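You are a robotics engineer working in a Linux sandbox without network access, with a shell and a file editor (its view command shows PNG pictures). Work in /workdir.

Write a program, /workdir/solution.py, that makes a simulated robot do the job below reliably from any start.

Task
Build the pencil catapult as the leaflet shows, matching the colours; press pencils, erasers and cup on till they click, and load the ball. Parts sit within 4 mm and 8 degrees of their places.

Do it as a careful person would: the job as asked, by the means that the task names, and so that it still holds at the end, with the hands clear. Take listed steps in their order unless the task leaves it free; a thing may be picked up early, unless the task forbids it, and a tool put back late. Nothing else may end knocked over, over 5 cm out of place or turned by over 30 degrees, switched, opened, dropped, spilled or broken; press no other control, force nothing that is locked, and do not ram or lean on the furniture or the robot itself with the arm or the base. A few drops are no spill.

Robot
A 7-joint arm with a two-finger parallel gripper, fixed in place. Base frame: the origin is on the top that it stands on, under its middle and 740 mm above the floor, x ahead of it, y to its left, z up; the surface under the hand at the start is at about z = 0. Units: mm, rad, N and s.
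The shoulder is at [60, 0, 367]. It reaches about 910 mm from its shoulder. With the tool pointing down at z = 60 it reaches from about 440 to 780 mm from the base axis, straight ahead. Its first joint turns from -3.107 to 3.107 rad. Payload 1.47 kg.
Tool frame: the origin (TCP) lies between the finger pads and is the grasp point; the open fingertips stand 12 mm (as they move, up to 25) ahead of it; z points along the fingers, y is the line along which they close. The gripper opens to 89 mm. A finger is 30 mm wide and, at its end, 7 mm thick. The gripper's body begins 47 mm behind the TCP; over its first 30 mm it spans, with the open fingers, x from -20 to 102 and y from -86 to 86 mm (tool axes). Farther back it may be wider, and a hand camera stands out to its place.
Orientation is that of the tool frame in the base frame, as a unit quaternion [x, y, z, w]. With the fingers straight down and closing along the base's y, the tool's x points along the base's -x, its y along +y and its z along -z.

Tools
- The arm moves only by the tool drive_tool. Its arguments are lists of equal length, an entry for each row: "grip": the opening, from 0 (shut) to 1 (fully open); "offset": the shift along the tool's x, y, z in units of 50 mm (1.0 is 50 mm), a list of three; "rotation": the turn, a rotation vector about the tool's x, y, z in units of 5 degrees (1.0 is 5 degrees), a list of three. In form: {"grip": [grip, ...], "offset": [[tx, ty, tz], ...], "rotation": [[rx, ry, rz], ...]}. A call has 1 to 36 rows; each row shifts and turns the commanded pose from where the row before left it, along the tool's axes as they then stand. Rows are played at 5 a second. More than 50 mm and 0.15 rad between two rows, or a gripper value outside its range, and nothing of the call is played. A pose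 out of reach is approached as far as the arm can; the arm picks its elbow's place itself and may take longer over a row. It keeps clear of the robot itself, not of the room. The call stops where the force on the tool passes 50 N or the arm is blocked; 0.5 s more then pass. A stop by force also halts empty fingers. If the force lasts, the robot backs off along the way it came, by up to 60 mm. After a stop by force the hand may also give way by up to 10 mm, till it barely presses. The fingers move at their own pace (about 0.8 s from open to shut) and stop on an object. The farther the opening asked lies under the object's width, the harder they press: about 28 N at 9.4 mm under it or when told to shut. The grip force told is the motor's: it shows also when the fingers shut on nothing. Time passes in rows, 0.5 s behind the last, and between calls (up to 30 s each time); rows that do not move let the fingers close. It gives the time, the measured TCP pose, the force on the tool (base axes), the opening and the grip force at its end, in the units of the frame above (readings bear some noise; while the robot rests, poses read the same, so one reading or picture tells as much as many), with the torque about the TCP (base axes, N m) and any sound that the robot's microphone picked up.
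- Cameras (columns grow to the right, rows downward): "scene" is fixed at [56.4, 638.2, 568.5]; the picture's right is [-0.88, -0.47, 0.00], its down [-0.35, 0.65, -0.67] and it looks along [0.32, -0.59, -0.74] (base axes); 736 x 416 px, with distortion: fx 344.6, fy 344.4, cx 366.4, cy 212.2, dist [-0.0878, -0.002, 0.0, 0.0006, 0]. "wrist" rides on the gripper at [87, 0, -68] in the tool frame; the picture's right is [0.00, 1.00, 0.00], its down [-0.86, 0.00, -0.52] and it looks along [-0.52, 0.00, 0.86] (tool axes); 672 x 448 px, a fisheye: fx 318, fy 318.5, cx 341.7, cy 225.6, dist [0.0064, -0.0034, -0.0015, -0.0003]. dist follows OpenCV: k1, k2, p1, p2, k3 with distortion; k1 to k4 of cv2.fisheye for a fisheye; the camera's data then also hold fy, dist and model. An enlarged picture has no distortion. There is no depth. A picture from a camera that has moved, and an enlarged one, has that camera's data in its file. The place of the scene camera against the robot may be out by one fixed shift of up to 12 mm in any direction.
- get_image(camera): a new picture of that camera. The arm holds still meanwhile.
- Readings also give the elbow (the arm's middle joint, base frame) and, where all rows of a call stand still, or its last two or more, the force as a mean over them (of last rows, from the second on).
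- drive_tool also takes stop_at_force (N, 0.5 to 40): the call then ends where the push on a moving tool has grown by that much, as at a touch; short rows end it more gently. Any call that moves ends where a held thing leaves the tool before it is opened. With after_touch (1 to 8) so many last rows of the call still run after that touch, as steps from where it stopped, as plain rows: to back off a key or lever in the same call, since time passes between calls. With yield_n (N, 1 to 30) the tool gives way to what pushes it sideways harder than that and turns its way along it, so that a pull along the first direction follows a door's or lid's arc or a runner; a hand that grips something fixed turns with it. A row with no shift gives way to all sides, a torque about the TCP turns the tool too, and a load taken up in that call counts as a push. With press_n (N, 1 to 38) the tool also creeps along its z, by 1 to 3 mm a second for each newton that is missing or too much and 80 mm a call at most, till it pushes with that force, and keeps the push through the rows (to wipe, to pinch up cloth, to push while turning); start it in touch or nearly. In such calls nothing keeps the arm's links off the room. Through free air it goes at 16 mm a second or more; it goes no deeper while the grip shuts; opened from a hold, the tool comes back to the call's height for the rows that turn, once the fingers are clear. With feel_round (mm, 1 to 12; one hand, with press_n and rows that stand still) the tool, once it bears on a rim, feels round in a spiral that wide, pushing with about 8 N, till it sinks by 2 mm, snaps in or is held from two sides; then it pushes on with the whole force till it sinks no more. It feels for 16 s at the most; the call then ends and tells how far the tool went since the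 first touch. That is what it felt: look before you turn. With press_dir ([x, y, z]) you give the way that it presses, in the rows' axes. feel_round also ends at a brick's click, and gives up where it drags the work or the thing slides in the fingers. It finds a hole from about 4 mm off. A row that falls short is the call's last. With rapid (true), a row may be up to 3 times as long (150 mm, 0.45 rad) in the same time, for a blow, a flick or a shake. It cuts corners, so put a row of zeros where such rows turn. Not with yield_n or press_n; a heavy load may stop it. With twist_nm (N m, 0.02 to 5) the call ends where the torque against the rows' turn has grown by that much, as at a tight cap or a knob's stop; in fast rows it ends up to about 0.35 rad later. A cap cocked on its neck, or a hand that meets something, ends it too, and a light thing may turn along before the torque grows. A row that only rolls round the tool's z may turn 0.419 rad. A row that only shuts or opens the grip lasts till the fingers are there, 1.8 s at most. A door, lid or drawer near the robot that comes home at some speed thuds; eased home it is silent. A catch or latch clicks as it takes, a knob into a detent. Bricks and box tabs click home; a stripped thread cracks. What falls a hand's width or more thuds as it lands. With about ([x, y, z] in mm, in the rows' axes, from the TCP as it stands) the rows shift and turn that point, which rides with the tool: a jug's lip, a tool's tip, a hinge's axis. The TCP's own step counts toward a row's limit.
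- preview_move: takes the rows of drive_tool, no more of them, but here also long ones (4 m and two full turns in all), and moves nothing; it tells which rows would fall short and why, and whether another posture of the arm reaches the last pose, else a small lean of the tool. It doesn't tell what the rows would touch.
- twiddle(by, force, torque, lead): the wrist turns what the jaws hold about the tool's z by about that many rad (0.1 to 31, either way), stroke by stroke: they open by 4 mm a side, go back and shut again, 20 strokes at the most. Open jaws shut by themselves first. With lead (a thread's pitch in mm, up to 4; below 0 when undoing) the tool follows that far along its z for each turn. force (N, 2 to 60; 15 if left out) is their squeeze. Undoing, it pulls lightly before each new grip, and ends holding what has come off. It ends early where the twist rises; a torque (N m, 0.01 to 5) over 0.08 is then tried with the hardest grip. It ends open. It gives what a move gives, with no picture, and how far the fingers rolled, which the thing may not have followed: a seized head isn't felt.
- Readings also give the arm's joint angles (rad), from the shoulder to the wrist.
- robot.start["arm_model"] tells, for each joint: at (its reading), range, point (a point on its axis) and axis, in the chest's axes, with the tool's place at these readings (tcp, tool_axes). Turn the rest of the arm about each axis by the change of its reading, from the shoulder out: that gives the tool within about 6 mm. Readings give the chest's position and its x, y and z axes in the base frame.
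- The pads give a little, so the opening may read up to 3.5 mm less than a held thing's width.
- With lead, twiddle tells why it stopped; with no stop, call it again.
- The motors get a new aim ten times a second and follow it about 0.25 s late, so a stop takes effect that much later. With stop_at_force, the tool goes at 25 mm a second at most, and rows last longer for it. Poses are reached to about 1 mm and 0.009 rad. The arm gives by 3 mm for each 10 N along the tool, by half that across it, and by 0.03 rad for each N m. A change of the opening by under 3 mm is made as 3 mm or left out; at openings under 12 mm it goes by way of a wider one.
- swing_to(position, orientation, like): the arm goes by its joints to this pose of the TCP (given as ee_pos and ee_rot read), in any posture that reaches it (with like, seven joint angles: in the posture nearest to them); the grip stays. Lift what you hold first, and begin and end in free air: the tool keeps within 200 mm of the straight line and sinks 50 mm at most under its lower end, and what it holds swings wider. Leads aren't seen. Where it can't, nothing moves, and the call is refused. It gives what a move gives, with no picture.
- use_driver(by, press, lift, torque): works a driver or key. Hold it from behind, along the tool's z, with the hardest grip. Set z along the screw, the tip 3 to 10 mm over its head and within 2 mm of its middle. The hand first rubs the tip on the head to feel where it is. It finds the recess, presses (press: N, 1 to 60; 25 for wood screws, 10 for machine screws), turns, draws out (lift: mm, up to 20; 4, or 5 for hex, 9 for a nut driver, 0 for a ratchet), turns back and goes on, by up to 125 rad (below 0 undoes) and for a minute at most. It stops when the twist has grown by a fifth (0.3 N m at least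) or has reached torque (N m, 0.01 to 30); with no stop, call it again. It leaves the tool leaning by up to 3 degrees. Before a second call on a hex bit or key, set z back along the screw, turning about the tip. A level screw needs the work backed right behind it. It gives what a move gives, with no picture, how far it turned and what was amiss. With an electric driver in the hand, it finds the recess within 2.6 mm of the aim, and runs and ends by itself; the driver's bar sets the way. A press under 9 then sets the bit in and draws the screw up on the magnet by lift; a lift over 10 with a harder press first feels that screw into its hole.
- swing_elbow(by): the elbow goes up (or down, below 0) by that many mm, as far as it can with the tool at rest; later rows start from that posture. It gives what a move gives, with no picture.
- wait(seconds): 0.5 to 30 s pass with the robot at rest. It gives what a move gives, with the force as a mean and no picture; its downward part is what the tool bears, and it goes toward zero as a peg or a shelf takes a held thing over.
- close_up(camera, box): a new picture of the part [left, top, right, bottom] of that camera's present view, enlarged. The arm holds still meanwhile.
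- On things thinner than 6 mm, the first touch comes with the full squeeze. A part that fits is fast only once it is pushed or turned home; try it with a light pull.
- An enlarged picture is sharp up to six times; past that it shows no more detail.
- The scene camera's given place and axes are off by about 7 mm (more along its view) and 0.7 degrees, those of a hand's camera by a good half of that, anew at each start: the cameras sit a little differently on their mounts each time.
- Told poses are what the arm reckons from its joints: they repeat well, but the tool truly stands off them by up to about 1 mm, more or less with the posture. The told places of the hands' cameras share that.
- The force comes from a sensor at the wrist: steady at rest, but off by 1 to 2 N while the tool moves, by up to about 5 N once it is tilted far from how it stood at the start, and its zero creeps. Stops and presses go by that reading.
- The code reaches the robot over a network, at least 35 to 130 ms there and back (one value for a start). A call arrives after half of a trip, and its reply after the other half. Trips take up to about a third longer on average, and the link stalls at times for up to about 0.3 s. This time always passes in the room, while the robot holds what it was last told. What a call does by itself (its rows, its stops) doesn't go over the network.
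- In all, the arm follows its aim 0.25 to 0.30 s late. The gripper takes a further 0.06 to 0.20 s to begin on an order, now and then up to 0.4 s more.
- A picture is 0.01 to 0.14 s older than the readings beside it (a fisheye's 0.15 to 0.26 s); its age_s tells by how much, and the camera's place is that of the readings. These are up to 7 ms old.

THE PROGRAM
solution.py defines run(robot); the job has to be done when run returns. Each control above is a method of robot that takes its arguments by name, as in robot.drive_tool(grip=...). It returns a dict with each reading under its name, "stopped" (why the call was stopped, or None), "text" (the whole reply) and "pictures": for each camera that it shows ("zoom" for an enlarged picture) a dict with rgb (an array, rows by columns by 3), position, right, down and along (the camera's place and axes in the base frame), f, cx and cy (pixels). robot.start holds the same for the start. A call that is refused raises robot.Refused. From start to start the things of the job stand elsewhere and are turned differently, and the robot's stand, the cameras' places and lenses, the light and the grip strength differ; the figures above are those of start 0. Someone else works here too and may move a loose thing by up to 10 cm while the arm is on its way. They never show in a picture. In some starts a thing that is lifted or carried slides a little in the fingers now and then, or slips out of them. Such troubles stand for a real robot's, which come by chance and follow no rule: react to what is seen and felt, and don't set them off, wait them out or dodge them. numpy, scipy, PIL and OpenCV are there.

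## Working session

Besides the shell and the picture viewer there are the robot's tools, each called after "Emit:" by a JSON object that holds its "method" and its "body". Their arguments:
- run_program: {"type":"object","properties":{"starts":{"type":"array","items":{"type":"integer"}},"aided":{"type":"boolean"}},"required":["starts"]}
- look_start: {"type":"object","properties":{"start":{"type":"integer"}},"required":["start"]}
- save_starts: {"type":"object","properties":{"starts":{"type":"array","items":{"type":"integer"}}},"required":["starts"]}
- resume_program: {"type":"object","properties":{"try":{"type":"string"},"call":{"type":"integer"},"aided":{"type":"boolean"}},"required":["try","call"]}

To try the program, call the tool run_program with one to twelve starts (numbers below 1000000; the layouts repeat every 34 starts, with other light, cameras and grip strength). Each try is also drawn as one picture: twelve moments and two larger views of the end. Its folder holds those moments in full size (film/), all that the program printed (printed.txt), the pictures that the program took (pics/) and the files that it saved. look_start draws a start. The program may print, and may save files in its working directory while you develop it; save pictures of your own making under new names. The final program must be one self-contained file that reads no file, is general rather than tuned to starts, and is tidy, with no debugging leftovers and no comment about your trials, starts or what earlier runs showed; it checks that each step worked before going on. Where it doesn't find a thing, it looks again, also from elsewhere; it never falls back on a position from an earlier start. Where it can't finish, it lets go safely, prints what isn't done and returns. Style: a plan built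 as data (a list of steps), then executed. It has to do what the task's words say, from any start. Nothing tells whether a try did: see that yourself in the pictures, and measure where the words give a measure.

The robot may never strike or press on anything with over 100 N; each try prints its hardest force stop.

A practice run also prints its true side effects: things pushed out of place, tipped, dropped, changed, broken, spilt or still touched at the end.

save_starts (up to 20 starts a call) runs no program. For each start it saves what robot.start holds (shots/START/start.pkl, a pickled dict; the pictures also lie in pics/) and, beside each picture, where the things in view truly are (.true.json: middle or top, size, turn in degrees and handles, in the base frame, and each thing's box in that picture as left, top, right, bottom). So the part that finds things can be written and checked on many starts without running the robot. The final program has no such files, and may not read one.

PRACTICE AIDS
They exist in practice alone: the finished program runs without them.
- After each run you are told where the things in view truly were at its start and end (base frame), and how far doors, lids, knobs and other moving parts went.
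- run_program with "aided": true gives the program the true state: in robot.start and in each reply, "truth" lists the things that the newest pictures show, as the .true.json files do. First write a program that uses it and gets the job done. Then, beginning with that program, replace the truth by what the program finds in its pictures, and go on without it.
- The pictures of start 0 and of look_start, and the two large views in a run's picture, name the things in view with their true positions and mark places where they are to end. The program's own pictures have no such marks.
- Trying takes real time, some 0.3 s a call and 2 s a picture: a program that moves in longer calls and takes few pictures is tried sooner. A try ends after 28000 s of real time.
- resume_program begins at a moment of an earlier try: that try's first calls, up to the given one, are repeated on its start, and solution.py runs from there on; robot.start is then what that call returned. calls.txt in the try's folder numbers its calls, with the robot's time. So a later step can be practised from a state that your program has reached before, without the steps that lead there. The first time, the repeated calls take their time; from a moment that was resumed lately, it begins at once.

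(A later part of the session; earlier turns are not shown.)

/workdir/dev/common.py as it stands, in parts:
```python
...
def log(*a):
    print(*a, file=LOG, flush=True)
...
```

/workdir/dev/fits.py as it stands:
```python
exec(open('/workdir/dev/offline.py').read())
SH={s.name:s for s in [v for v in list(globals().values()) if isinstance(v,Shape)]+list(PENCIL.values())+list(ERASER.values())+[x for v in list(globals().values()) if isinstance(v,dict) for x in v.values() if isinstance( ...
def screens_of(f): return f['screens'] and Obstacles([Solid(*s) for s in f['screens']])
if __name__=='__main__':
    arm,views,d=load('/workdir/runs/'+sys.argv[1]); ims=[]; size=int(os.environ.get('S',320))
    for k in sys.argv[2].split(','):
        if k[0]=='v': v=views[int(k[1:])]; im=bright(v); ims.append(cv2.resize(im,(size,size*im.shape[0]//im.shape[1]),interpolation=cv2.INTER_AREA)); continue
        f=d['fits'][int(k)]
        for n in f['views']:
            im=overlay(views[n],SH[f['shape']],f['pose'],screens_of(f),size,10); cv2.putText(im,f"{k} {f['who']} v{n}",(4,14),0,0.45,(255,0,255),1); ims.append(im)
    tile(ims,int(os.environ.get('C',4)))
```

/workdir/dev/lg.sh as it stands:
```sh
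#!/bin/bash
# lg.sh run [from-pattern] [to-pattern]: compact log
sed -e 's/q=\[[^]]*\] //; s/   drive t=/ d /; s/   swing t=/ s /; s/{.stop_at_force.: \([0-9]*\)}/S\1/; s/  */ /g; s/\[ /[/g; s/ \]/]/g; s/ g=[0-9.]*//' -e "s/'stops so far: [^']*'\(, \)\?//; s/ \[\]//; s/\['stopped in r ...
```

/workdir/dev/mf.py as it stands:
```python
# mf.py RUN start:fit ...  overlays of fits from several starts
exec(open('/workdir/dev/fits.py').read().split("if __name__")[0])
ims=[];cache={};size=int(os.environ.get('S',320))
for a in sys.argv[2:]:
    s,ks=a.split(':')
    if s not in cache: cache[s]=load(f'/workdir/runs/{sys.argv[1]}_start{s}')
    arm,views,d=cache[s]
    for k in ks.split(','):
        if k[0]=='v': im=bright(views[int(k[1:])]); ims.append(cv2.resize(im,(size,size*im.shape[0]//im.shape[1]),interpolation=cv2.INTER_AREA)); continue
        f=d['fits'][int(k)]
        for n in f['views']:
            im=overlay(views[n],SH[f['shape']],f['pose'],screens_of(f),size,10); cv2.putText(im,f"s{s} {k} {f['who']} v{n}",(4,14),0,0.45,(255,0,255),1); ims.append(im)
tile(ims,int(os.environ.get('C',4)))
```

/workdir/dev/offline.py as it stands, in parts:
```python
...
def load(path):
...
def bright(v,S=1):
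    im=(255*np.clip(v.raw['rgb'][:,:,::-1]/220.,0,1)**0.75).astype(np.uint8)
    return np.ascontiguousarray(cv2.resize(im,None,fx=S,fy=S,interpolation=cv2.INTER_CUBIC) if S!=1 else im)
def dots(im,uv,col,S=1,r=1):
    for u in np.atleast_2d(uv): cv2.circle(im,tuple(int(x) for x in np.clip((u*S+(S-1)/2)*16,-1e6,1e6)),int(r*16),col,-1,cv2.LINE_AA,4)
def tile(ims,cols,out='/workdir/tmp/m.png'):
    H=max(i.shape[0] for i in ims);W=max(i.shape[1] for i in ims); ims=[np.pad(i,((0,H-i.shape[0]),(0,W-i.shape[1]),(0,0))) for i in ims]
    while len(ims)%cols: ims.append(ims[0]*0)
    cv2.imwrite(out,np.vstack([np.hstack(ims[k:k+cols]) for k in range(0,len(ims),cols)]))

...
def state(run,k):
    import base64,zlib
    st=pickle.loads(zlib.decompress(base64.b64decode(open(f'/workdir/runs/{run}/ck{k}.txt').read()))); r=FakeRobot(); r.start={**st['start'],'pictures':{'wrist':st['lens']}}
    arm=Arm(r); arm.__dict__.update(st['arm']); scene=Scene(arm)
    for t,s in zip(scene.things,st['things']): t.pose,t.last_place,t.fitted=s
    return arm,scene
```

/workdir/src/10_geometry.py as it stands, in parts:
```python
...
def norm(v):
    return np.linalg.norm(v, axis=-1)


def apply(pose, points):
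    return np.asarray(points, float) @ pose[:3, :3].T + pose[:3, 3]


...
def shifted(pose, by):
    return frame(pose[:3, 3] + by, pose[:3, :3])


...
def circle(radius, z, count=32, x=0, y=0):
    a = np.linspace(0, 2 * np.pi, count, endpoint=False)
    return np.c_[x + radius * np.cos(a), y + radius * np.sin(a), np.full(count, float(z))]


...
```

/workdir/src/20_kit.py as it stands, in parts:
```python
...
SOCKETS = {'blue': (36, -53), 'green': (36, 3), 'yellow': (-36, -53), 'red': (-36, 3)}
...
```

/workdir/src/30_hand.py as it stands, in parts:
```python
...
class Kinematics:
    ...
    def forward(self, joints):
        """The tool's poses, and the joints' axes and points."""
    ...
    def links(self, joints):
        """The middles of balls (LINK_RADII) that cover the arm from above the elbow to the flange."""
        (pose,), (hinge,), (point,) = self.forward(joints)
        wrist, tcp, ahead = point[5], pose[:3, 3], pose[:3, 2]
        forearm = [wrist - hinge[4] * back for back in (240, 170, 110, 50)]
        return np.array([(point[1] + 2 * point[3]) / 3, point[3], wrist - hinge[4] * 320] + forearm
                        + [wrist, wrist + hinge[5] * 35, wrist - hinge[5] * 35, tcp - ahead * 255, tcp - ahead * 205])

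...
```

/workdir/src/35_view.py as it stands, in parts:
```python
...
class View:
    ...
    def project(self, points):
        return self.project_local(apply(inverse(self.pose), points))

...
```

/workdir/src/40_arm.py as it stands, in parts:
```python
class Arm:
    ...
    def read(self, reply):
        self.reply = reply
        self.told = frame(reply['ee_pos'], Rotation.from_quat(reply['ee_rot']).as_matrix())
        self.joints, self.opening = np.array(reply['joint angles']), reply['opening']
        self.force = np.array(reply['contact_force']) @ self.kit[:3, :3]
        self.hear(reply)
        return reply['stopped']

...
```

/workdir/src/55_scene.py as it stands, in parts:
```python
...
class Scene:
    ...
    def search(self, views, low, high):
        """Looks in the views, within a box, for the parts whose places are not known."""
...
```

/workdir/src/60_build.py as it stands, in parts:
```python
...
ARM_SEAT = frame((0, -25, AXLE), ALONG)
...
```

```bash
cd /workdir && sed -n '518,521p' runs/021_start4/log.txt | cut -c1-200; sed -n '344,349p;486,490p' runs/021_start10/log.txt | cut -c1-200; cat > tmp/selfc.py <<'E'
exec(open('/workdir/dev/offline.py').read())
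import re
rows=[]
for s in range(12):
    arm,scene=state(f'021_start{s}',0); m=arm.model
    for l in open(f'/workdir/runs/021_start{s}/log.txt'):
        g=re.search(r'swing t=.* q=\[([^]]*)\]',l)
        if g:
            q=np.array(g.group(1).split(),float); (pose,),(h,),(p,)=m.forward(q); b=m.links(q)
            hs=np.array([p[1]+h[1]*60,p[1]+h[1]*120,p[1]-h[1]*60]); 
            d=norm(b[4:,None]-hs)-m.LINK_RADII[4:,None]
            rows.append((s,q,d.min(0),d.argmin(0)+4))
rows.sort(key=lambda r:min(r[2][0]-80,r[2][1]-35))
for r in rows[:25]: print(r)
print(max(r[1][3] for r in rows))
E
python3 tmp/selfc.py; cat dev/x2.py
```

```text
   swing t=625.8 [ -49.2 -263.   182.8] q=[-2.17  0.48  2.04  2.7   2.72 -0.55  2.53] dq=0.03 op=24.0
   swing t=627.2 [ -49.8 -262.8  122.4] q=[-1.77  0.38  1.61  2.74  2.61 -0.32  2.6 ] dq=0.04 op=24.0
   drive t=628.3 n=1  [ -49.9 -262.7  122.4] F=[0.3 0.5 0.7] op=31.2 g=0.1 
   drive t=629.4 n=3  [ -64.4 -250.   111.5] F=[0.2 0.3 0.6] op=31.2 g=0.1 ["out of reach, approached as far as the arm can: row 1 (row 1: the arm would meet the robot's body; short by 12.0 mm and 0.0
  swing REFUSED [-0.08 -0.22  0.6   2.88 -1.44 -0.04  1.3 ] [-0.46 -0.31  0.85  3.01 -1.87 -0.24  1.91] it found no way there; nothing moved
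   swing t=460.6 [ -50.6 -162.5  144.3] q=[-0.29 -0.29  0.74  2.96 -1.58 -0.16  1.53] dq=0.08 op=30.1
  swing REFUSED [-0.29 -0.29  0.74  2.96 -1.58 -0.16  1.53] [-0.46 -0.31  0.85  3.01 -1.87 -0.24  1.91] it found no way there; nothing moved
   drive t=461.7 n=2  [ -90.8 -194.2  126.7] F=[-0.2 -0.1  0.1] op=30.1 g=0.1 ["out of reach, approached as far as the arm can: row 2 (row 2: the arm would meet the robot's body; short by 11.0 mm and 
   drive t=462.7 n=2  [ -50.6 -163.   143.6] F=[-0.5  0.   0. ] op=30.1 g=0.0 
  TROUBLE no free way to the next pose
   swing t=610.3 [ 134.5 -136.8  246.4] q=[-1.09  0.65  1.75  2.42  1.84 -0.38  1.77] dq=0.02 op=24.0
   swing t=612.1 [ -52.5 -312.4  312.8] q=[-1.96  0.76  2.33  2.49  2.74 -1.05  2.55] dq=0.01 op=24.0
   swing t=613.7 [ -53.  -312.6  122.7] q=[-1.51  0.48  1.61  2.74  2.45 -0.39  2.62] dq=0.06 op=24.0
   drive t=614.8 n=1  [ -53.  -311.6  122.5] F=[-0.2  0.4 -0.2] op=31.2 g=0.0 
   drive t=615.9 n=3  [ -81.5 -302.9  105.6] F=[-0.1  0.2  0.1] op=31.2 g=0.0 ["out of reach, approached as far as the arm can: row 2 (row 2: the arm would meet the robot's body; short by 35.0 mm and 
(4, array([-1.78,  0.38,  1.6 ,  2.74,  2.64, -0.32,  2.56]), array([ 89.7 ,  32.58, 207.98]), array([10, 10, 10]))
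(4, array([-1.78,  0.38,  1.61,  2.74,  2.63, -0.32,  2.57]), array([ 90.03,  32.69, 208.45]), array([10, 10, 10]))
(4, array([-1.77,  0.38,  1.61,  2.74,  2.63, -0.32,  2.58]), array([ 90.03,  32.69, 208.45]), array([10, 10, 10]))
(4, array([-1.77,  0.38,  1.61,  2.74,  2.62, -0.32,  2.58]), array([ 90.49,  33.23, 208.85]), array([10, 10, 10]))
(4, array([-1.77,  0.38,  1.61,  2.74,  2.62, -0.32,  2.59]), array([ 90.49,  33.23, 208.85]), array([10, 10, 10]))
(4, array([-1.77,  0.38,  1.61,  2.74,  2.61, -0.32,  2.6 ]), array([ 90.96,  33.78, 209.27]), array([10, 10, 10]))
(4, array([-1.77,  0.38,  1.6 ,  2.73,  2.65, -0.32,  2.55]), array([ 92.09,  34.83, 210.43]), array([10, 10, 10]))
(4, array([-1.77,  0.38,  1.6 ,  2.73,  2.64, -0.32,  2.56]), array([ 92.54,  35.35, 210.82]), array([10, 10, 10]))
(10, array([-0.29, -0.29,  0.74,  2.96, -1.58, -0.16,  1.53]), array([ 83.28,  63.09, 158.81]), array([ 8, 10,  8]))
(10, array([-1.5 ,  0.47,  1.6 ,  2.74,  2.48, -0.38,  2.59]), array([ 98.01,  42.33, 215.21]), array([10, 10, 10]))
(10, array([-1.5 ,  0.48,  1.6 ,  2.74,  2.47, -0.39,  2.61]), array([ 98.58,  43.01, 215.71]), array([10, 10, 10]))
(10, array([-1.51,  0.48,  1.6 ,  2.74,  2.47, -0.39,  2.6 ]), array([ 98.58,  43.01, 215.71]), array([10, 10, 10]))
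(10, array([-1.5 ,  0.47,  1.6 ,  2.74,  2.47, -0.39,  2.59]), array([ 98.58,  43.01, 215.71]), array([10, 10, 10]))
(10, array([-1.51,  0.48,  1.61,  2.74,  2.46, -0.39,  2.62]), array([ 98.97,  43.13, 216.27]), array([10, 10, 10]))
(10, array([-1.51,  0.48,  1.61,  2.74,  2.46, -0.39,  2.61]), array([ 98.97,  43.13, 216.27]), array([10, 10, 10]))
(10, array([-1.51,  0.49,  1.61,  2.74,  2.45, -0.39,  2.62]), array([ 99.51,  43.73, 216.76]), array([10, 10, 10]))
(10, array([-1.51,  0.48,  1.61,  2.74,  2.45, -0.39,  2.62]), array([ 99.51,  43.73, 216.76]), array([10, 10, 10]))
(4, array([-2.17,  0.48,  2.04,  2.7 ,  2.72, -0.55,  2.53]), array([101.11,  49.72, 215.32]), array([11, 11, 11]))
(10, array([ 0.66, -0.15,  0.38,  2.99, -0.87,  0.13,  1.51]), array([ 95.51, 100.4 , 151.  ]), array([8, 8, 8]))
(10, array([-0.08, -0.22,  0.6 ,  2.88, -1.44, -0.04,  1.3 ]), array([111.6 , 105.05, 178.67]), array([8, 8, 8]))
(5, array([ 0.02, -0.31, -0.09,  3.06,  0.46,  0.52,  0.85]), array([121.97, 155.32, 100.23]), array([6, 6, 9]))
(5, array([ 0.28, -0.53, -0.12,  3.05,  0.33,  0.47, -1.15]), array([126.3 , 160.37, 104.9 ]), array([6, 6, 9]))
(7, array([-0.32,  0.07,  0.5 ,  2.82,  2.5 , -0.46, -0.52]), array([126.72, 129.46, 158.11]), array([10,  9, 10]))
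(0, array([ 0.68, -0.76,  0.01,  3.02,  0.02,  0.88,  0.68]), array([127.34, 148.14, 128.46]), array([6, 8, 6]))
(0, array([ 0.09, -0.24,  0.69,  2.87,  0.34,  0.48, -1.1 ]), array([128.62, 114.14, 201.07]), array([6, 6, 9]))
3.06

def run(robot):
    robot,arm,scene,k0=boot(robot); m=arm.model; dice=np.random.default_rng(1); out=[]
    space=scene.space()
    for n in range(70):
        bearing=dice.uniform(10,50); z=dice.uniform(165,200); tilt=dice.uniform(-10,35); lean=dice.uniform(0,360)
        radial=turn(UP,bearing)@EX
        axes=turn(turn(UP,lean)@EX,tilt)@pointing_down(dice.uniform(0,360))
        base=frame(np.array([60,0,z])+radial*(300+190*max(0,axes[:,2]@radial)),axes); pose=inverse(arm.kit)@base
        qs=space.postures([pose])[0]
        if not qs: continue
        q=qs[dice.integers(len(qs))].copy(); want=dice.uniform(-1.7,1.7)
        for _ in range(12):
            d=np.clip(want-q[2],-0.2,0.2); s=q.copy(); s[2]+=d; s[0]-=d
            r=space.follow(pose,s)
            if r is None: break
            q=r
        if space.hand_gap(pose,arm.opening)<14: continue
        try: space.travel(pose,q)
        except Trouble: continue
        q0=arm.joints.copy(); way=[]
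        for k in range(5):
            goal=shifted(arm.pose,-radial*40)
            if space.hand_gap(goal,arm.opening)<8: break
            arm.line(goal,step=20); way.append(arm.joints.copy())
            why=re.search(r'out of reach.*',arm.reply['text'])
            if why: break
        out.append((q0,way,why and why[0])); log('PROBE',q0,arm.joints,why and why[0][-90:])
        arm.line(pose,step=30)
    pickle.dump(out,open('probe.pkl','wb'))
```

```bash
cd /workdir && awk '/^## step 7, blue/{f=1} /^## step 7, green/{f=0} f' runs/021_start5/log.txt | sed 's/   drive t=/ d /; s/   swing t=/ s /; s/  */ /g' | cut -c1-230 | head -70
```

```text
## step 7, blue eraser on its pencil
 plan REGRIP to [-260. 355. 8.][ 0.71 -0.71 0. ] blue eraser at [ -57. -135. 19.] axis [-0.86 0.5 -0. ] c=10.2 op=51.5 pick z[ 0.13 0.22 -0.97] place z[ 0. -0. -1.] x[-0.71 -0.71 0. ] held [ 3. 18. 22.] 12.5s
 s 470.6 [ -8.7 -173.3 181.6] q=[ 0.28 -0.53 -0.12 3.05 0.33 0.47 -1.15] dq=0.01 op=30.0
 s 471.9 [ -8.9 -173.4 122.1] q=[ 0.67 -0.19 -0.37 3.02 0.8 0.15 -1.53] dq=0.02 op=30.0
 d 473.1 n=1 [ -8.9 -173.3 122.1] F=[-0.4 -0.8 0.4] op=50.8 g=0.0 
 d 474.6 n=3 [ -61. -142.3 87.1] F=[-0.6 -1. 0.3] op=50.8 g=0.1 
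 fit#82 measure blue eraser v[81, 83] sup=0.97/0.96 n=103 d=[ 0.45 -0.41 0.44] [-0.95 -1.63 0.25] at [ -40.53 -144.89 20.16]
 fit#83 measure blue eraser v[81, 83] sup=0.63/0.61 n=91 d=[ 3.24 -1.42 1.94] [-2.99 -5.13 1.53] at [ -69.46 -128.07 19.16]
 d 475.6 n=1 [ -61.3 -142.8 87.6] F=[-0.2 -0.9 0.4] op=50.8 g=0.0 
 d 478.1 n=2 {'stop_at_force': 6} [ -60.8 -142.4 40.2] F=[-0.5 -1.1 0.7] op=50.8 g=0.1 
 d 479.5 n=1 [ -63.8 -143.3 43.3] F=[-0.7 -0.4 1.5] op=28.8 g=17.1 ['stops so far: 1, the hardest at 50 N', 'stopped in row 1: the force on the tool passed its limit at 50 N (the readings are from after the stop); the commanded po
 d 481.0 n=1 {'stop_at_force': 20} [ -64.4 -143.4 65.1] F=[-0.4 -0.5 0.2] op=28.8 g=17.4 ['stops so far: 1, the hardest at 50 N']
 d 481.8 n=1 [ -64.2 -143.7 90.6] F=[-0.5 -0.6 0.2] op=28.8 g=17.1 ['stops so far: 1, the hardest at 50 N']
 swing REFUSED [ 1.23 -0.01 -0.58 2.94 2.06 0.08 -2.46] [ 1.73 -0.59 -1.08 2.9 2.07 -0.5 -2.59] it found no way there; nothing moved
 d 483.4 n=2 [ -67.1 -145.3 154. ] F=[-0.4 -0.6 -0.1] op=28.8 g=17.9 ['stops so far: 1, the hardest at 50 N']
 d 484.4 n=2 [ -67.3 -144.8 93.4] F=[-0.7 -0.9 0.4] op=28.8 g=17.1 ['stops so far: 1, the hardest at 50 N']
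 TROUBLE no free way to the next pose
 TROUBLE the blue eraser cannot be put there in this hold
 fit#84 measure_hold blue eraser v[84] sup=0.81/0.81 n=26 d=[1.32 0.06 1.45] [ 0.03 0. -0.05] at [ -46.17 -145.43 72.14]
 fit#85 measure_hold blue eraser v[84] sup=0.99/0.99 n=27 d=[-0.95 0.19 4.11] [ 0.05 -0. -0.13] at [ -46.72 -146.77 68.97]
 TROUBLE no free way to the next pose
 TROUBLE the blue eraser cannot be put there in this hold
 TROUBLE the blue eraser cannot be put there in this hold
 fit#86 measure_hold blue eraser v[85] sup=0.99/0.99 n=28 d=[-0.02 0.18 0.07] [ 0.01 0. -0.14] at [ -46.55 -146.82 68.91]
 fit#87 measure_hold blue eraser v[85] sup=0.99/0.99 n=28 d=[-0.27 0.16 0.33] [ 0.02 0. -0.13] at [ -46.64 -146.96 68.59]
 TROUBLE a swing was stopped: the held thing left the tool; the commanded pose is now the measured one
 TROUBLE the blue eraser cannot be put there in this hold
 TROUBLE the blue eraser slipped out of the fingers
 d 490.6 n=1 {'stop_at_force': 9} [-32.7 13.8 169.4] F=[-0.6 -1.6 0.4] op=22.8 g=0.1 ['stops so far: 1, the hardest at 50 N']
 s 493.0 [ -5.1 27.4 191.1] q=[ 0.71 0.07 -0. 2.36 0.21 0.93 -2.58] dq=0.03 op=22.8
 s 495.8 [ 15.7 -50.8 160.1] q=[ 0.19 0.16 0.01 2.5 0.9 1.02 -2.6 ] dq=0.03 op=22.8
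 s 500.6 [-22.5 38.6 193. ] q=[ 0.83 -0.07 0.01 2.55 -0. 0.66 -0.2 ] dq=0.01 op=22.8
 search v[86, 87, 88] 1.6s [('blue eraser', None)]
 s 507.1 [-56. 0.5 170.2] q=[ 0.38 0.33 0.2 2.2 0.35 1.32 -2.76] dq=0.04 op=22.8
 s 510.4 [ 6.6 -250.4 209.7] q=[-0.73 0.6 0.79 1.98 -0.23 1.8 -2.84] dq=0.00 op=22.8
 s 511.3 [ 7.6 -249.8 149.3] q=[-0.67 0.74 0.72 1.97 -0.31 1.69 -2.81] dq=0.01 op=22.8
 s 514.6 [ -10.2 -307.6 210.6] q=[-0.3 -0.34 -0.06 2.72 0.18 0.97 -2.56] dq=0.01 op=22.8
 s 517.0 [ 73.7 -256.1 210.6] q=[-0.03 -0.22 -0. 2.65 -0. 0.71 -2.48] dq=0.00 op=22.8
 s 520.9 [ 35.2 260.2 211.4] q=[ 0.84 0.42 0.22 1.9 -0.27 0.65 -2.61] dq=0.01 op=22.8
 s 525.0 [ -9.7 249.6 210.1] q=[ 0.98 0.29 0.06 2.16 0.87 0.43 -1.48] dq=0.05 op=22.8
 s 528.0 [-48.5 237.2 179.1] q=[ 0.86 0.61 -0. 1.73 0.77 1.25 -2.36] dq=0.01 op=22.8
 s 531.1 [-16.9 -0.1 201.9] q=[ 0.79 -0.17 -0.02 2.63 -0.01 0.68 -2.37] dq=0.02 op=22.8
 search v[89, 90, 91, 92, 93, 94, 95, 96] 4.3s [('blue eraser', [-127.0, -165.0, 19.0])]
 plan REGRIP to [-140. 385. 8.][ 0.71 -0.71 0. ] blue eraser at [-127. -165. 19.] axis [ 0.8 -0.6 -0. ] c=10.3 op=31.4 pick z[-0.4 0.3 -0.87] place z[-0.35 0.35 -0.87] x[-0.61 0.61 0.5 ] held [-3. -0. 24.] 85.7s
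 s 554.4 [101.2 42.6 223.9] q=[ 0.48 0.04 -0.03 2.54 -1.27 -0.11 -1.06] dq=0.06 op=22.8
 s 556.8 [ -96.8 -112.1 184.1] q=[ 0.31 0.26 -0.19 2.44 -2.63 -0.92 0.35] dq=0.03 op=22.8
 s 557.8 [ -97. -112.4 124.1] q=[ 0.26 0.44 -0.16 2.44 -2.53 -0.78 0.2 ] dq=0.04 op=22.8
 d 558.8 n=1 [ -96.9 -112.4 124. ] F=[-0.9 -1.6 -0.1] op=30.8 g=0.0 ['stops so far: 1, the hardest at 50 N']
 d 560.1 n=3 [-134.1 -160.2 88.5] F=[-0.8 -1.5 0.1] op=30.8 g=0.1 ['stops so far: 1, the hardest at 50 N']
 fit#88 measure blue eraser v[97, 99] sup=1.00/1.00 n=79 d=[ 0.26 -0.11 0.3 ] [-0.02 -0.02 -0.94] at [-140.98 -154.27 19.41]
 fit#89 measure blue eraser v[97, 99] sup=0.60/0.57 n=79 d=[-0.39 0.42 0.32] [-0.01 -0.01 -0.96] at [-112.9 -176.24 19.42]
 d 561.0 n=1 [-132.8 -160.6 88.7] F=[-0.6 -1. -0.2] op=30.8 g=0.0 ['stops so far: 1, the hardest at 50 N']
 d 563.5 n=2 {'stop_at_force': 6} [-133. -160.1 41.5] F=[-0.7 -1.5 0.3] op=30.8 g=0.1 ['stops so far: 1, the hardest at 50 N']
 d 564.7 n=1 [-133. -160.1 41.4] F=[-0.8 -1.6 0.1] op=11.6 g=24.3 ['stops so far: 1, the hardest at 50 N']
 d 566.2 n=1 {'stop_at_force': 20} [-133. -160. 64.1] F=[-0.9 -1.5 0. ] op=11.6 g=24.5 ['stops so far: 1, the hardest at 50 N']
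 d 567.0 n=1 [-133.4 -160. 89.8] F=[-1. -1.2 -0.7] op=11.6 g=24.3 ['stops so far: 1, the hardest at 50 N']
 s 568.4 [-133.2 -159.5 210.2] q=[ 0.21 0.08 -0.24 2.58 -2.75 -0.96 0.33] dq=0.06 op=11.6
 swing REFUSED [ 0.21 0.08 -0.24 2.58 -2.75 -0.96 0.33] [ 0.57 0.48 0.09 2.13 -1.2 -0.25 -0.59] it found no way there; nothing moved
 s 570.1 [ 24.7 46. 190.8] q=[ 0.38 0.28 -0.06 2.34 -2. -0.6 -0.1 ] dq=0.03 op=11.6
 swing REFUSED [ 0.38 0.28 -0.06 2.34 -2. -0.6 -0.1 ] [ 0.57 0.48 0.09 2.13 -1.2 -0.25 -0.59] it found no way there; nothing moved
 s 571.6 [ 77.8 137.1 193.9] q=[ 0.46 0.38 0.03 2.22 -1.63 -0.42 -0.31] dq=0.03 op=11.6
 s 572.8 [106.4 210.3 189.6] q=[ 0.56 0.48 0.1 2.13 -1.19 -0.25 -0.6 ] dq=0.01 op=11.6
 s 575.6 [-145.7 390.7 88.9] q=[ 0.9 0.89 0.45 1.68 0.33 0.45 -1.48] dq=0.03 op=11.6
 fit#90 measure_hold blue eraser v[100] sup=0.97/0.97 n=19 d=[-0.07 0.47 -0. ] [ 0.27 0.09 -0.46] at [-152.01 398.21 66.81]
 fit#91 measure_hold blue eraser v[100] sup=0.95/0.95 n=29 d=[ 0.01 0.49 -0.88] [ 0.25 1.98 -0.44] at [-151.96 398.19 67.7 ]
 d 577.7 n=1 [-146.5 390.5 49.3] F=[-0.8 -1.6 -0.3] op=11.6 g=24.1 ['stops so far: 1, the hardest at 50 N']
 d 579.1 n=3 {'stop_at_force': 6} [-146.1 390.4 39.4] F=[-0.9 -1.1 -0.1] op=11.6 g=24.1 ['stops so far: 1, the hardest at 50 N']
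 d 581.4 n=7 {'stop_at_force': 3} [-146.5 391.1 29. ] F=[-0.9 -1.6 1. ] op=11.6 g=24.6 ['stops so far: 1, the hardest at 50 N', 'stopped in row 7: the fo']
 d 582.2 n=1 [-146.5 391.1 29. ] F=[-0.8 -1.7 0.7] op=11.6 g=24.2 ['stops so far: 1, the hardest at 50 N']
 d 583.4 n=1 [-146.6 391.1 28.9] F=[-1. -1.7 0.2] op=24.0 g=0.1 ['stops so far: 1, the hardest at 50 N']
```

```bash
cd /workdir && dev/lg.sh 021_start5 "^## step 8" "cup is not in its" | cut -c1-170; for s in 0 1 6 7 8 9 11; do echo "== $s"; dev/lg.sh 021_start$s "^## step 8" "^## step 9" | grep -E "sight|height_over|measure_hold|heard" | cut -c1-170; done
```

```text
## step 8, cup on the arm's peg
 plan cup at [47. 348. 21.] axis [0. 0.03 1.] c=0.3 op=46.8 pick z[-0. -0.03 -1.] place z[0. 0. -1.] x[0.26 0.97 0.] held [0. 0. 28.] 0.5s
 s 730.5 [-35.4 139.2 121.9] dq=0.01 op=24.0
 s 732.0 [55. 289.4 182.2] dq=0.02 op=24.0
 s 732.9 [54.1 289.7 122.2] dq=0.02 op=24.0
 d 734.1 [53.9 289.5 121.5] F=[0.1 0.1 0.2] op=47.2
 d 735.5 [47.3 349.1 87.3] F=[0.3 0.1 0.2] op=47.2
 fit#114 measure cup v[124, 126] sup=0.96/0.94 n=179 d=[0.56 0.06 0.05] [1.03 -0.45 0.01] at [47.91 348.31 11.]
 fit#115 measure cup v[124, 126] sup=0.84/0.82 n=123 d=[0.52 0.07 0.04] [1.43 -0.32 0.] at [47.82 348.43 30.99]
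 d 736.5 [47.2 348.6 87.1] F=[0.2 -0.1 0.6] op=47.2
 d 739.0 S6 [47.5 348.7 39.6] F=[0.1 0.1 0.6] op=47.2
 d 740.2 [47.5 348.6 39.5] F=[-0. 0.3 0.6] op=31.6
 d 741.7 S20 [47.3 348.6 61.2] F=[-0. 0.1 0.5] op=31.6
 d 743.3 [47.4 348.7 86.6] F=[0.3 -0.2 0.1] op=31.6
 s 745.7 [0.1 84.1 168.1] dq=0.05 op=31.6
 fit#116 measure_hold cup v[127] sup=0.69/0.69 n=78 d=[0.21 0.49 0.62] [-0.22 -3.04 -0.] at [0.43 83.63 138.67]
 fit#117 measure_hold cup v[127] sup=0.76/0.76 n=80 d=[-2.46 0.36 4.17] [-0.1 -4.09 -0.] at [-0.49 80.84 135.14]
 fit#118 sight throwing arm v[128] sup=0.55/0.55 n=32 d=[1.24 0.24 -0.] [0. 0. 0.02] at [1.27 -24.76 77.3]
 d 747.8 [1.1 83.3 131.] F=[0.1 -0.1 0.2] op=31.6
 d 750.0 S6 [0.6 83.8 121.3] F=[-0.1 -0.4 0.3] op=31.6
 d 751.3 S4 [0.4 83.2 113.3] F=[0. -0.4 0.8] op=31.6 STOP
 d 752.5 [1.4 84. 112.6] F=[-1.8 -2. 8.8] op=31.6
 d 753.7 [1. 84.2 111.4] F=[-0.7 -2.2 8.8] op=31.6 ['heard: snap', ]
 d 754.5 [1. 84.4 111.5] F=[-0.2 -1.1 3.6] op=31.6
 d 755.5 [0.8 84.7 111.1] F=[-0.2 -0.4 1.] op=39.6
 d 756.9 [0.9 84.5 168.9] F=[0.1 -0.1 0.3] op=39.6
 fit#119 height_over_seat cup v[129] sup=0.97/0.97 n=86 d=[5.95 0.92 0.39] [0.43 0.08 0.] at [5.93 85.4 82.29]
 fit#120 height_over_seat cup v[129] sup=0.31/0.31 n=86 d=[2.76 1.12 -5.64] [0.06 0.39 0.] at [2.7 85.53 84.26]
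 s 760.1 [-15.5 78.6 194.5] dq=0.17 op=39.6
 fit#121 height_over_seat cup v[130] sup=0.98/0.98 n=84 d=[4.74 1.02 2.12] [-0. 0.7 0.] at [4.62 85.42 84.02]
 fit#122 height_over_seat cup v[130] sup=0.98/0.98 n=84 d=[4.43 0.91 -5.45] [-0.03 0.73 0.] at [4.3 85.31 84.45]
 s 766.6 [8.5 69.2 194.3] dq=0.15 op=39.6
 fit#123 height_over_seat cup v[131] sup=0.97/0.97 n=86 d=[5.15 0.93 0.72] [-0.29 -0.04 0.] at [5.15 85.28 82.62]
 fit#124 height_over_seat cup v[131] sup=0.18/0.18 n=84 d=[0.12 -0.45 -2.57] [0.12 0.02 0.] at [0.12 83.97 87.33]
== 0
 fit#121 measure_hold cup v[112] sup=0.95/0.95 n=81 d=[-0.78 0.57 -0.42] [-0.16 0.32 -0.1] at [-1.04 84.52 139.48]
 fit#122 measure_hold cup v[112] sup=0.95/0.95 n=81 d=[-1.21 0.58 -0.24] [-0.15 0.92 -0.09] at [-1.07 84.56 139.09]
 fit#123 sight throwing arm v[113] sup=0.41/0.41 n=15 d=[-0.76 -0. -0.] [0. 0. 0.01] at [-0.75 -25. 77.3]
 d 710.0 [-1.4 90.3 116.2] F=[-0.9 -2.4 17.5] op=31.4 ['heard: snap']
 fit#124 height_over_seat cup v[114] sup=0.97/0.97 n=89 d=[0.49 1.04 0.47] [-0.1 -0.1 0.] at [0.51 85.42 82.37]
== 1
 fit#113 measure_hold cup v[104] sup=0.96/0.96 n=77 d=[0.01 0.32 0.38] [0. 0.18 0.] at [0.12 84.87 140.14]
 fit#114 measure_hold cup v[104] sup=0.91/0.91 n=76 d=[0.4 0.22 0.8] [-0.09 -5.35 0.] at [1.11 85.05 139.76]
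 fit#115 sight throwing arm v[105] sup=0.62/0.62 n=31 d=[0.36 0.68 -0.] [-0. -0. 0.05] at [0.44 -24.32 77.3]
 d 618.0 [1.7 86.6 110.7] F=[-1.9 -2.7 16.] op=31.5 ['heard: snap']
 fit#116 height_over_seat cup v[106] sup=0.97/0.97 n=86 d=[1.46 2.02 0.8] [0.04 0.43 0.] at [1.39 86.43 82.7]
== 6
 fit#93 measure_hold cup v[118] sup=0.95/0.95 n=68 d=[0.63 0.57 0.38] [-0.14 0.15 0.] at [0.03 85.44 139.63]
 fit#94 measure_hold cup v[118] sup=0.96/0.96 n=68 d=[0.8 0.56 0.24] [-0.14 0.25 -0.] at [-0.11 85.57 139.78]
 fit#95 sight throwing arm v[119] sup=0.51/0.51 n=33 d=[0.35 0.77 -0.] [-0. 0. 0.] at [0.36 -24.23 77.3]
 d 657.5 [1.1 85.8 111.6] F=[-0.6 -1.5 14.6] op=30.7 ['heard: snap']
 fit#96 height_over_seat cup v[120] sup=0.99/0.99 n=86 d=[0.95 2.41 0.33] [0.47 0.3 0.] at [0.9 86.89 82.23]
== 7
 fit#173 measure_hold cup v[108] sup=0.86/0.86 n=77 d=[0.49 -0.29 1.52] [0.18 0.58 0.] at [0.75 84.49 138.85]
 fit#174 measure_hold cup v[108] sup=0.86/0.86 n=77 d=[-0.07 -0.3 2.08] [0.16 0.43 0.] at [0.75 85.08 138.28]
 fit#175 sight throwing arm v[109] sup=0.81/0.81 n=32 d=[0.91 0.41 -0.] [0. -0. 0.] at [0.92 -24.59 77.3]
 d 675.8 [1.1 86.6 111.6] F=[-1.4 -2.2 13.9] op=31.8 ['heard: snap']
 fit#176 height_over_seat cup v[110] sup=0.98/0.98 n=86 d=[0.85 1.76 1.] [-0.27 0.09 0.] at [0.83 86.12 82.9]
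== 8
 fit#202 measure_hold cup v[132] sup=0.97/0.97 n=79 d=[0.22 0.23 0.51] [-0.12 0.1 -0.03] at [-0.03 84.86 139.58]
 fit#203 measure_hold cup v[132] sup=0.96/0.96 n=79 d=[0.16 0.22 0.56] [-0.13 0.06 -0.04] at [-0.01 84.81 139.51]
 fit#204 sight throwing arm v[133] sup=0.58/0.58 n=23 d=[0.46 0.89 -0.] [-0. -0. 0.] at [0.47 -24.11 77.3]
 d 727.3 [2.6 83.8 111.1] F=[-1.8 -1.7 16.7] op=31.6 ['heard: snap']
 fit#205 height_over_seat cup v[134] sup=0.99/0.99 n=87 d=[1.76 2.31 0.76] [0.46 0.1 0.] at [1.74 86.79 82.66]
== 9
 fit#96 measure_hold cup v[127] sup=1.00/1.00 n=77 d=[0.05 -0.23 0.33] [0. -0.03 0.] at [-0.24 84.6 138.84]
 fit#97 measure_hold cup v[127] sup=1.00/1.00 n=77 d=[-0.2 -0.24 0.52] [0. -2.5 0.] at [-0.45 83.84 138.66]
 fit#98 sight throwing arm v[128] sup=0.49/0.00 n=3 d=[1.69 0. -0.] [0. 0. 0.02] at [1.73 -25. 77.3]
 d 743.2 [-1. 77.7 109.1] F=[-0.5 -1.2 14.6] op=31.0 ['heard: snap']
 fit#99 height_over_seat cup v[129] sup=1.00/1.00 n=87 d=[1.28 0.45 0.26] [-0.05 0.13 0.] at [1.26 84.84 82.16]
== 11
 fit#119 measure_hold cup v[116] sup=0.93/0.93 n=83 d=[-1.07 0.26 -0.36] [-0.08 1.27 -0.14] at [-0.1 85.16 138.8]
 fit#120 measure_hold cup v[116] sup=1.00/1.00 n=82 d=[-2.17 0.28 -0.07] [-0.04 5.73 -0.06] at [0.73 83.77 137.56]
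 fit#121 sight throwing arm v[117] sup=0.54/0.00 n=5 d=[0.09 0.81 -0.] [0. -0. -0.] at [0.09 -24.19 77.3]
 d 664.1 [-3.3 92.8 114.4] F=[-3. -1.9 15.8] op=32.0 ['heard: snap']
 fit#122 height_over_seat cup v[118] sup=0.99/0.99 n=92 d=[0.6 1.42 0.02] [0.38 0.15 0.] at [0.57 85.89 81.92]
```

```bash
cd /workdir && export OMP_NUM_THREADS=1 && S=400 C=3 python3 dev/mf.py 021 5:116,117,118,119,121,123 && dev/lg.sh 021_start5 "^## step 5" "^## step 6" | tail -14 | cut -c1-170
```

```text
 d 389.0 [-117.6 24.5 49.6] F=[0.1 0.5 0.2] op=16.0 
 d 390.5 S20 [-117.5 24.5 71.5] F=[0.2 1. -0.1] op=16.0 
 d 391.3 [-117.2 25. 86.3] F=[-0.2 0.6 -0.3] op=16.0 
 s 392.5 [-116.9 26.3 146.8] dq=0.02 op=16.0
 s 394.4 [-0.4 20.6 167.6] dq=0.01 op=16.0
 fit#71 measure_hold throwing arm v[69] sup=0.83/0.83 n=140 d=[-0.17 0.6 0.55] [-0.05 0.13 -0.16] at [-0.39 -23.94 144.69]
 fit#72 measure_hold throwing arm v[69] sup=0.85/0.85 n=142 d=[1.17 0.61 -0.28] [-0.06 0.1 -0.16] at [-0.38 -22.43 145.17]
 d 397.4 [0.2 20.4 123.4] F=[-0.2 0.4 -0.2] op=16.0 
 d 398.8 S6 [-0.4 20.1 114.] F=[-0.1 1. 0.1] op=16.0 
 d 400.3 S4 [-0.6 19.7 99.4] F=[0.3 0.6 0.5] op=16.0 STOP
 d 401.3 [-0.7 19.7 99.3] F=[-0. 0.7 0.3] op=24.0 
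 d 402.9 [-1.4 20.2 167.7] F=[0.1 0.9 0.] op=24.0 
 fit#73 height_over_seat throwing arm v[70] sup=0.76/0.76 n=156 d=[-0.15 0.22 -0.83] [-0.15 0.1 -0.21] at [-0.24 -24.78 76.53]
== checkpoint 11 call 300 t=404.1
```

View /workdir/tmp/m.png

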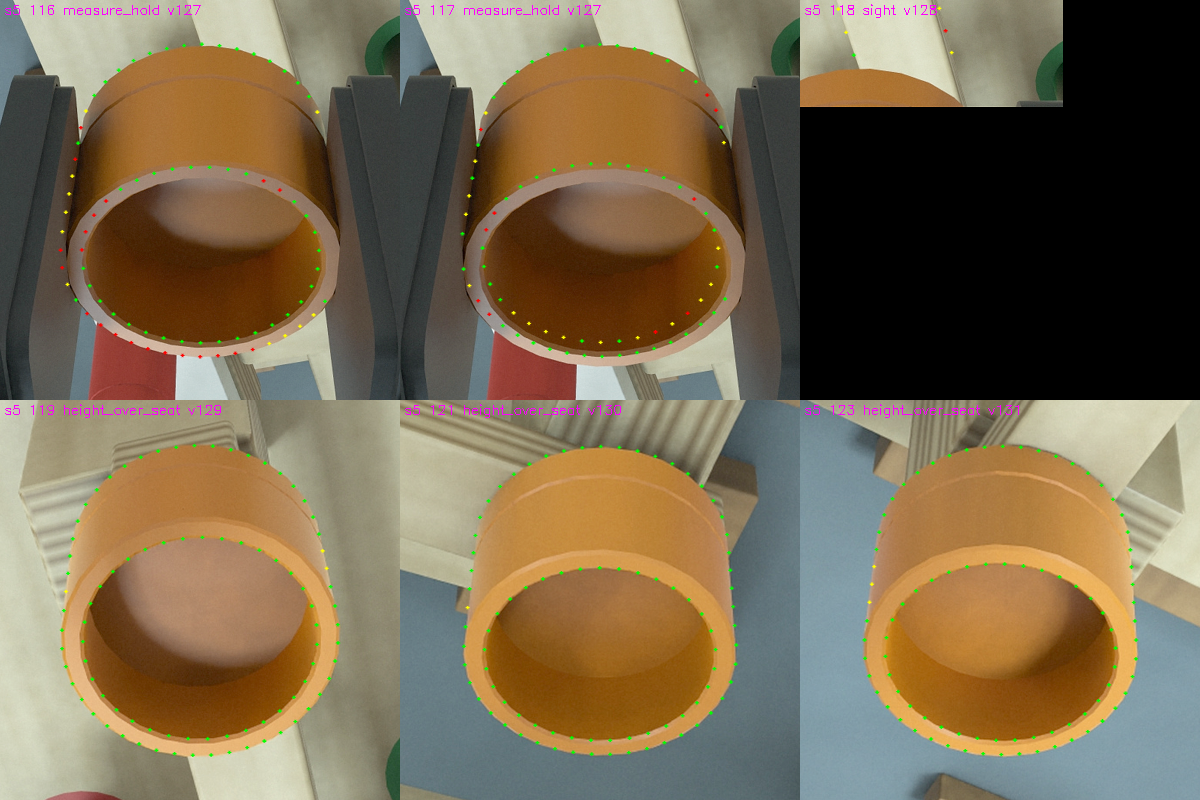

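```bash
cd /workdir && export OMP_NUM_THREADS=1 && cat > tmp/a.py <<'E'
exec(open('/workdir/dev/offline.py').read())
arm,views,d=load('runs/021_start5'); ims=[]
for n in (128,129,130,131):
    v=views[n]; im=bright(v)
    for dx,col in ((0,(0,255,0)),):
        P=shifted(ARM_SEAT,[dx,0,0])
        for y in (-8,8):
            dots(im,v.project(apply(P,np.linspace((20,y,4.6),(123,y,4.6),25))),col,r=1.5)
    post=np.vstack([np.linspace(a,b,12) for a,b in (((-16,74,72),(16,74,72)),((16,74,72),(16,95,72)),((-16,74,72),(-16,95,72)),((-16,95,72),(16,95,72)))])
    dots(im,v.project(post),(255,0,255),r=1.5)
    for x,y in SOCKETS.values(): dots(im,v.project(circle(13.85,28,30,x,y)),(0,255,255),r=1.2)
    ims.append(cv2.resize(im,(500,500)))
tile(ims,2)
E
python3 tmp/a.py
```

```text
(no output)
```

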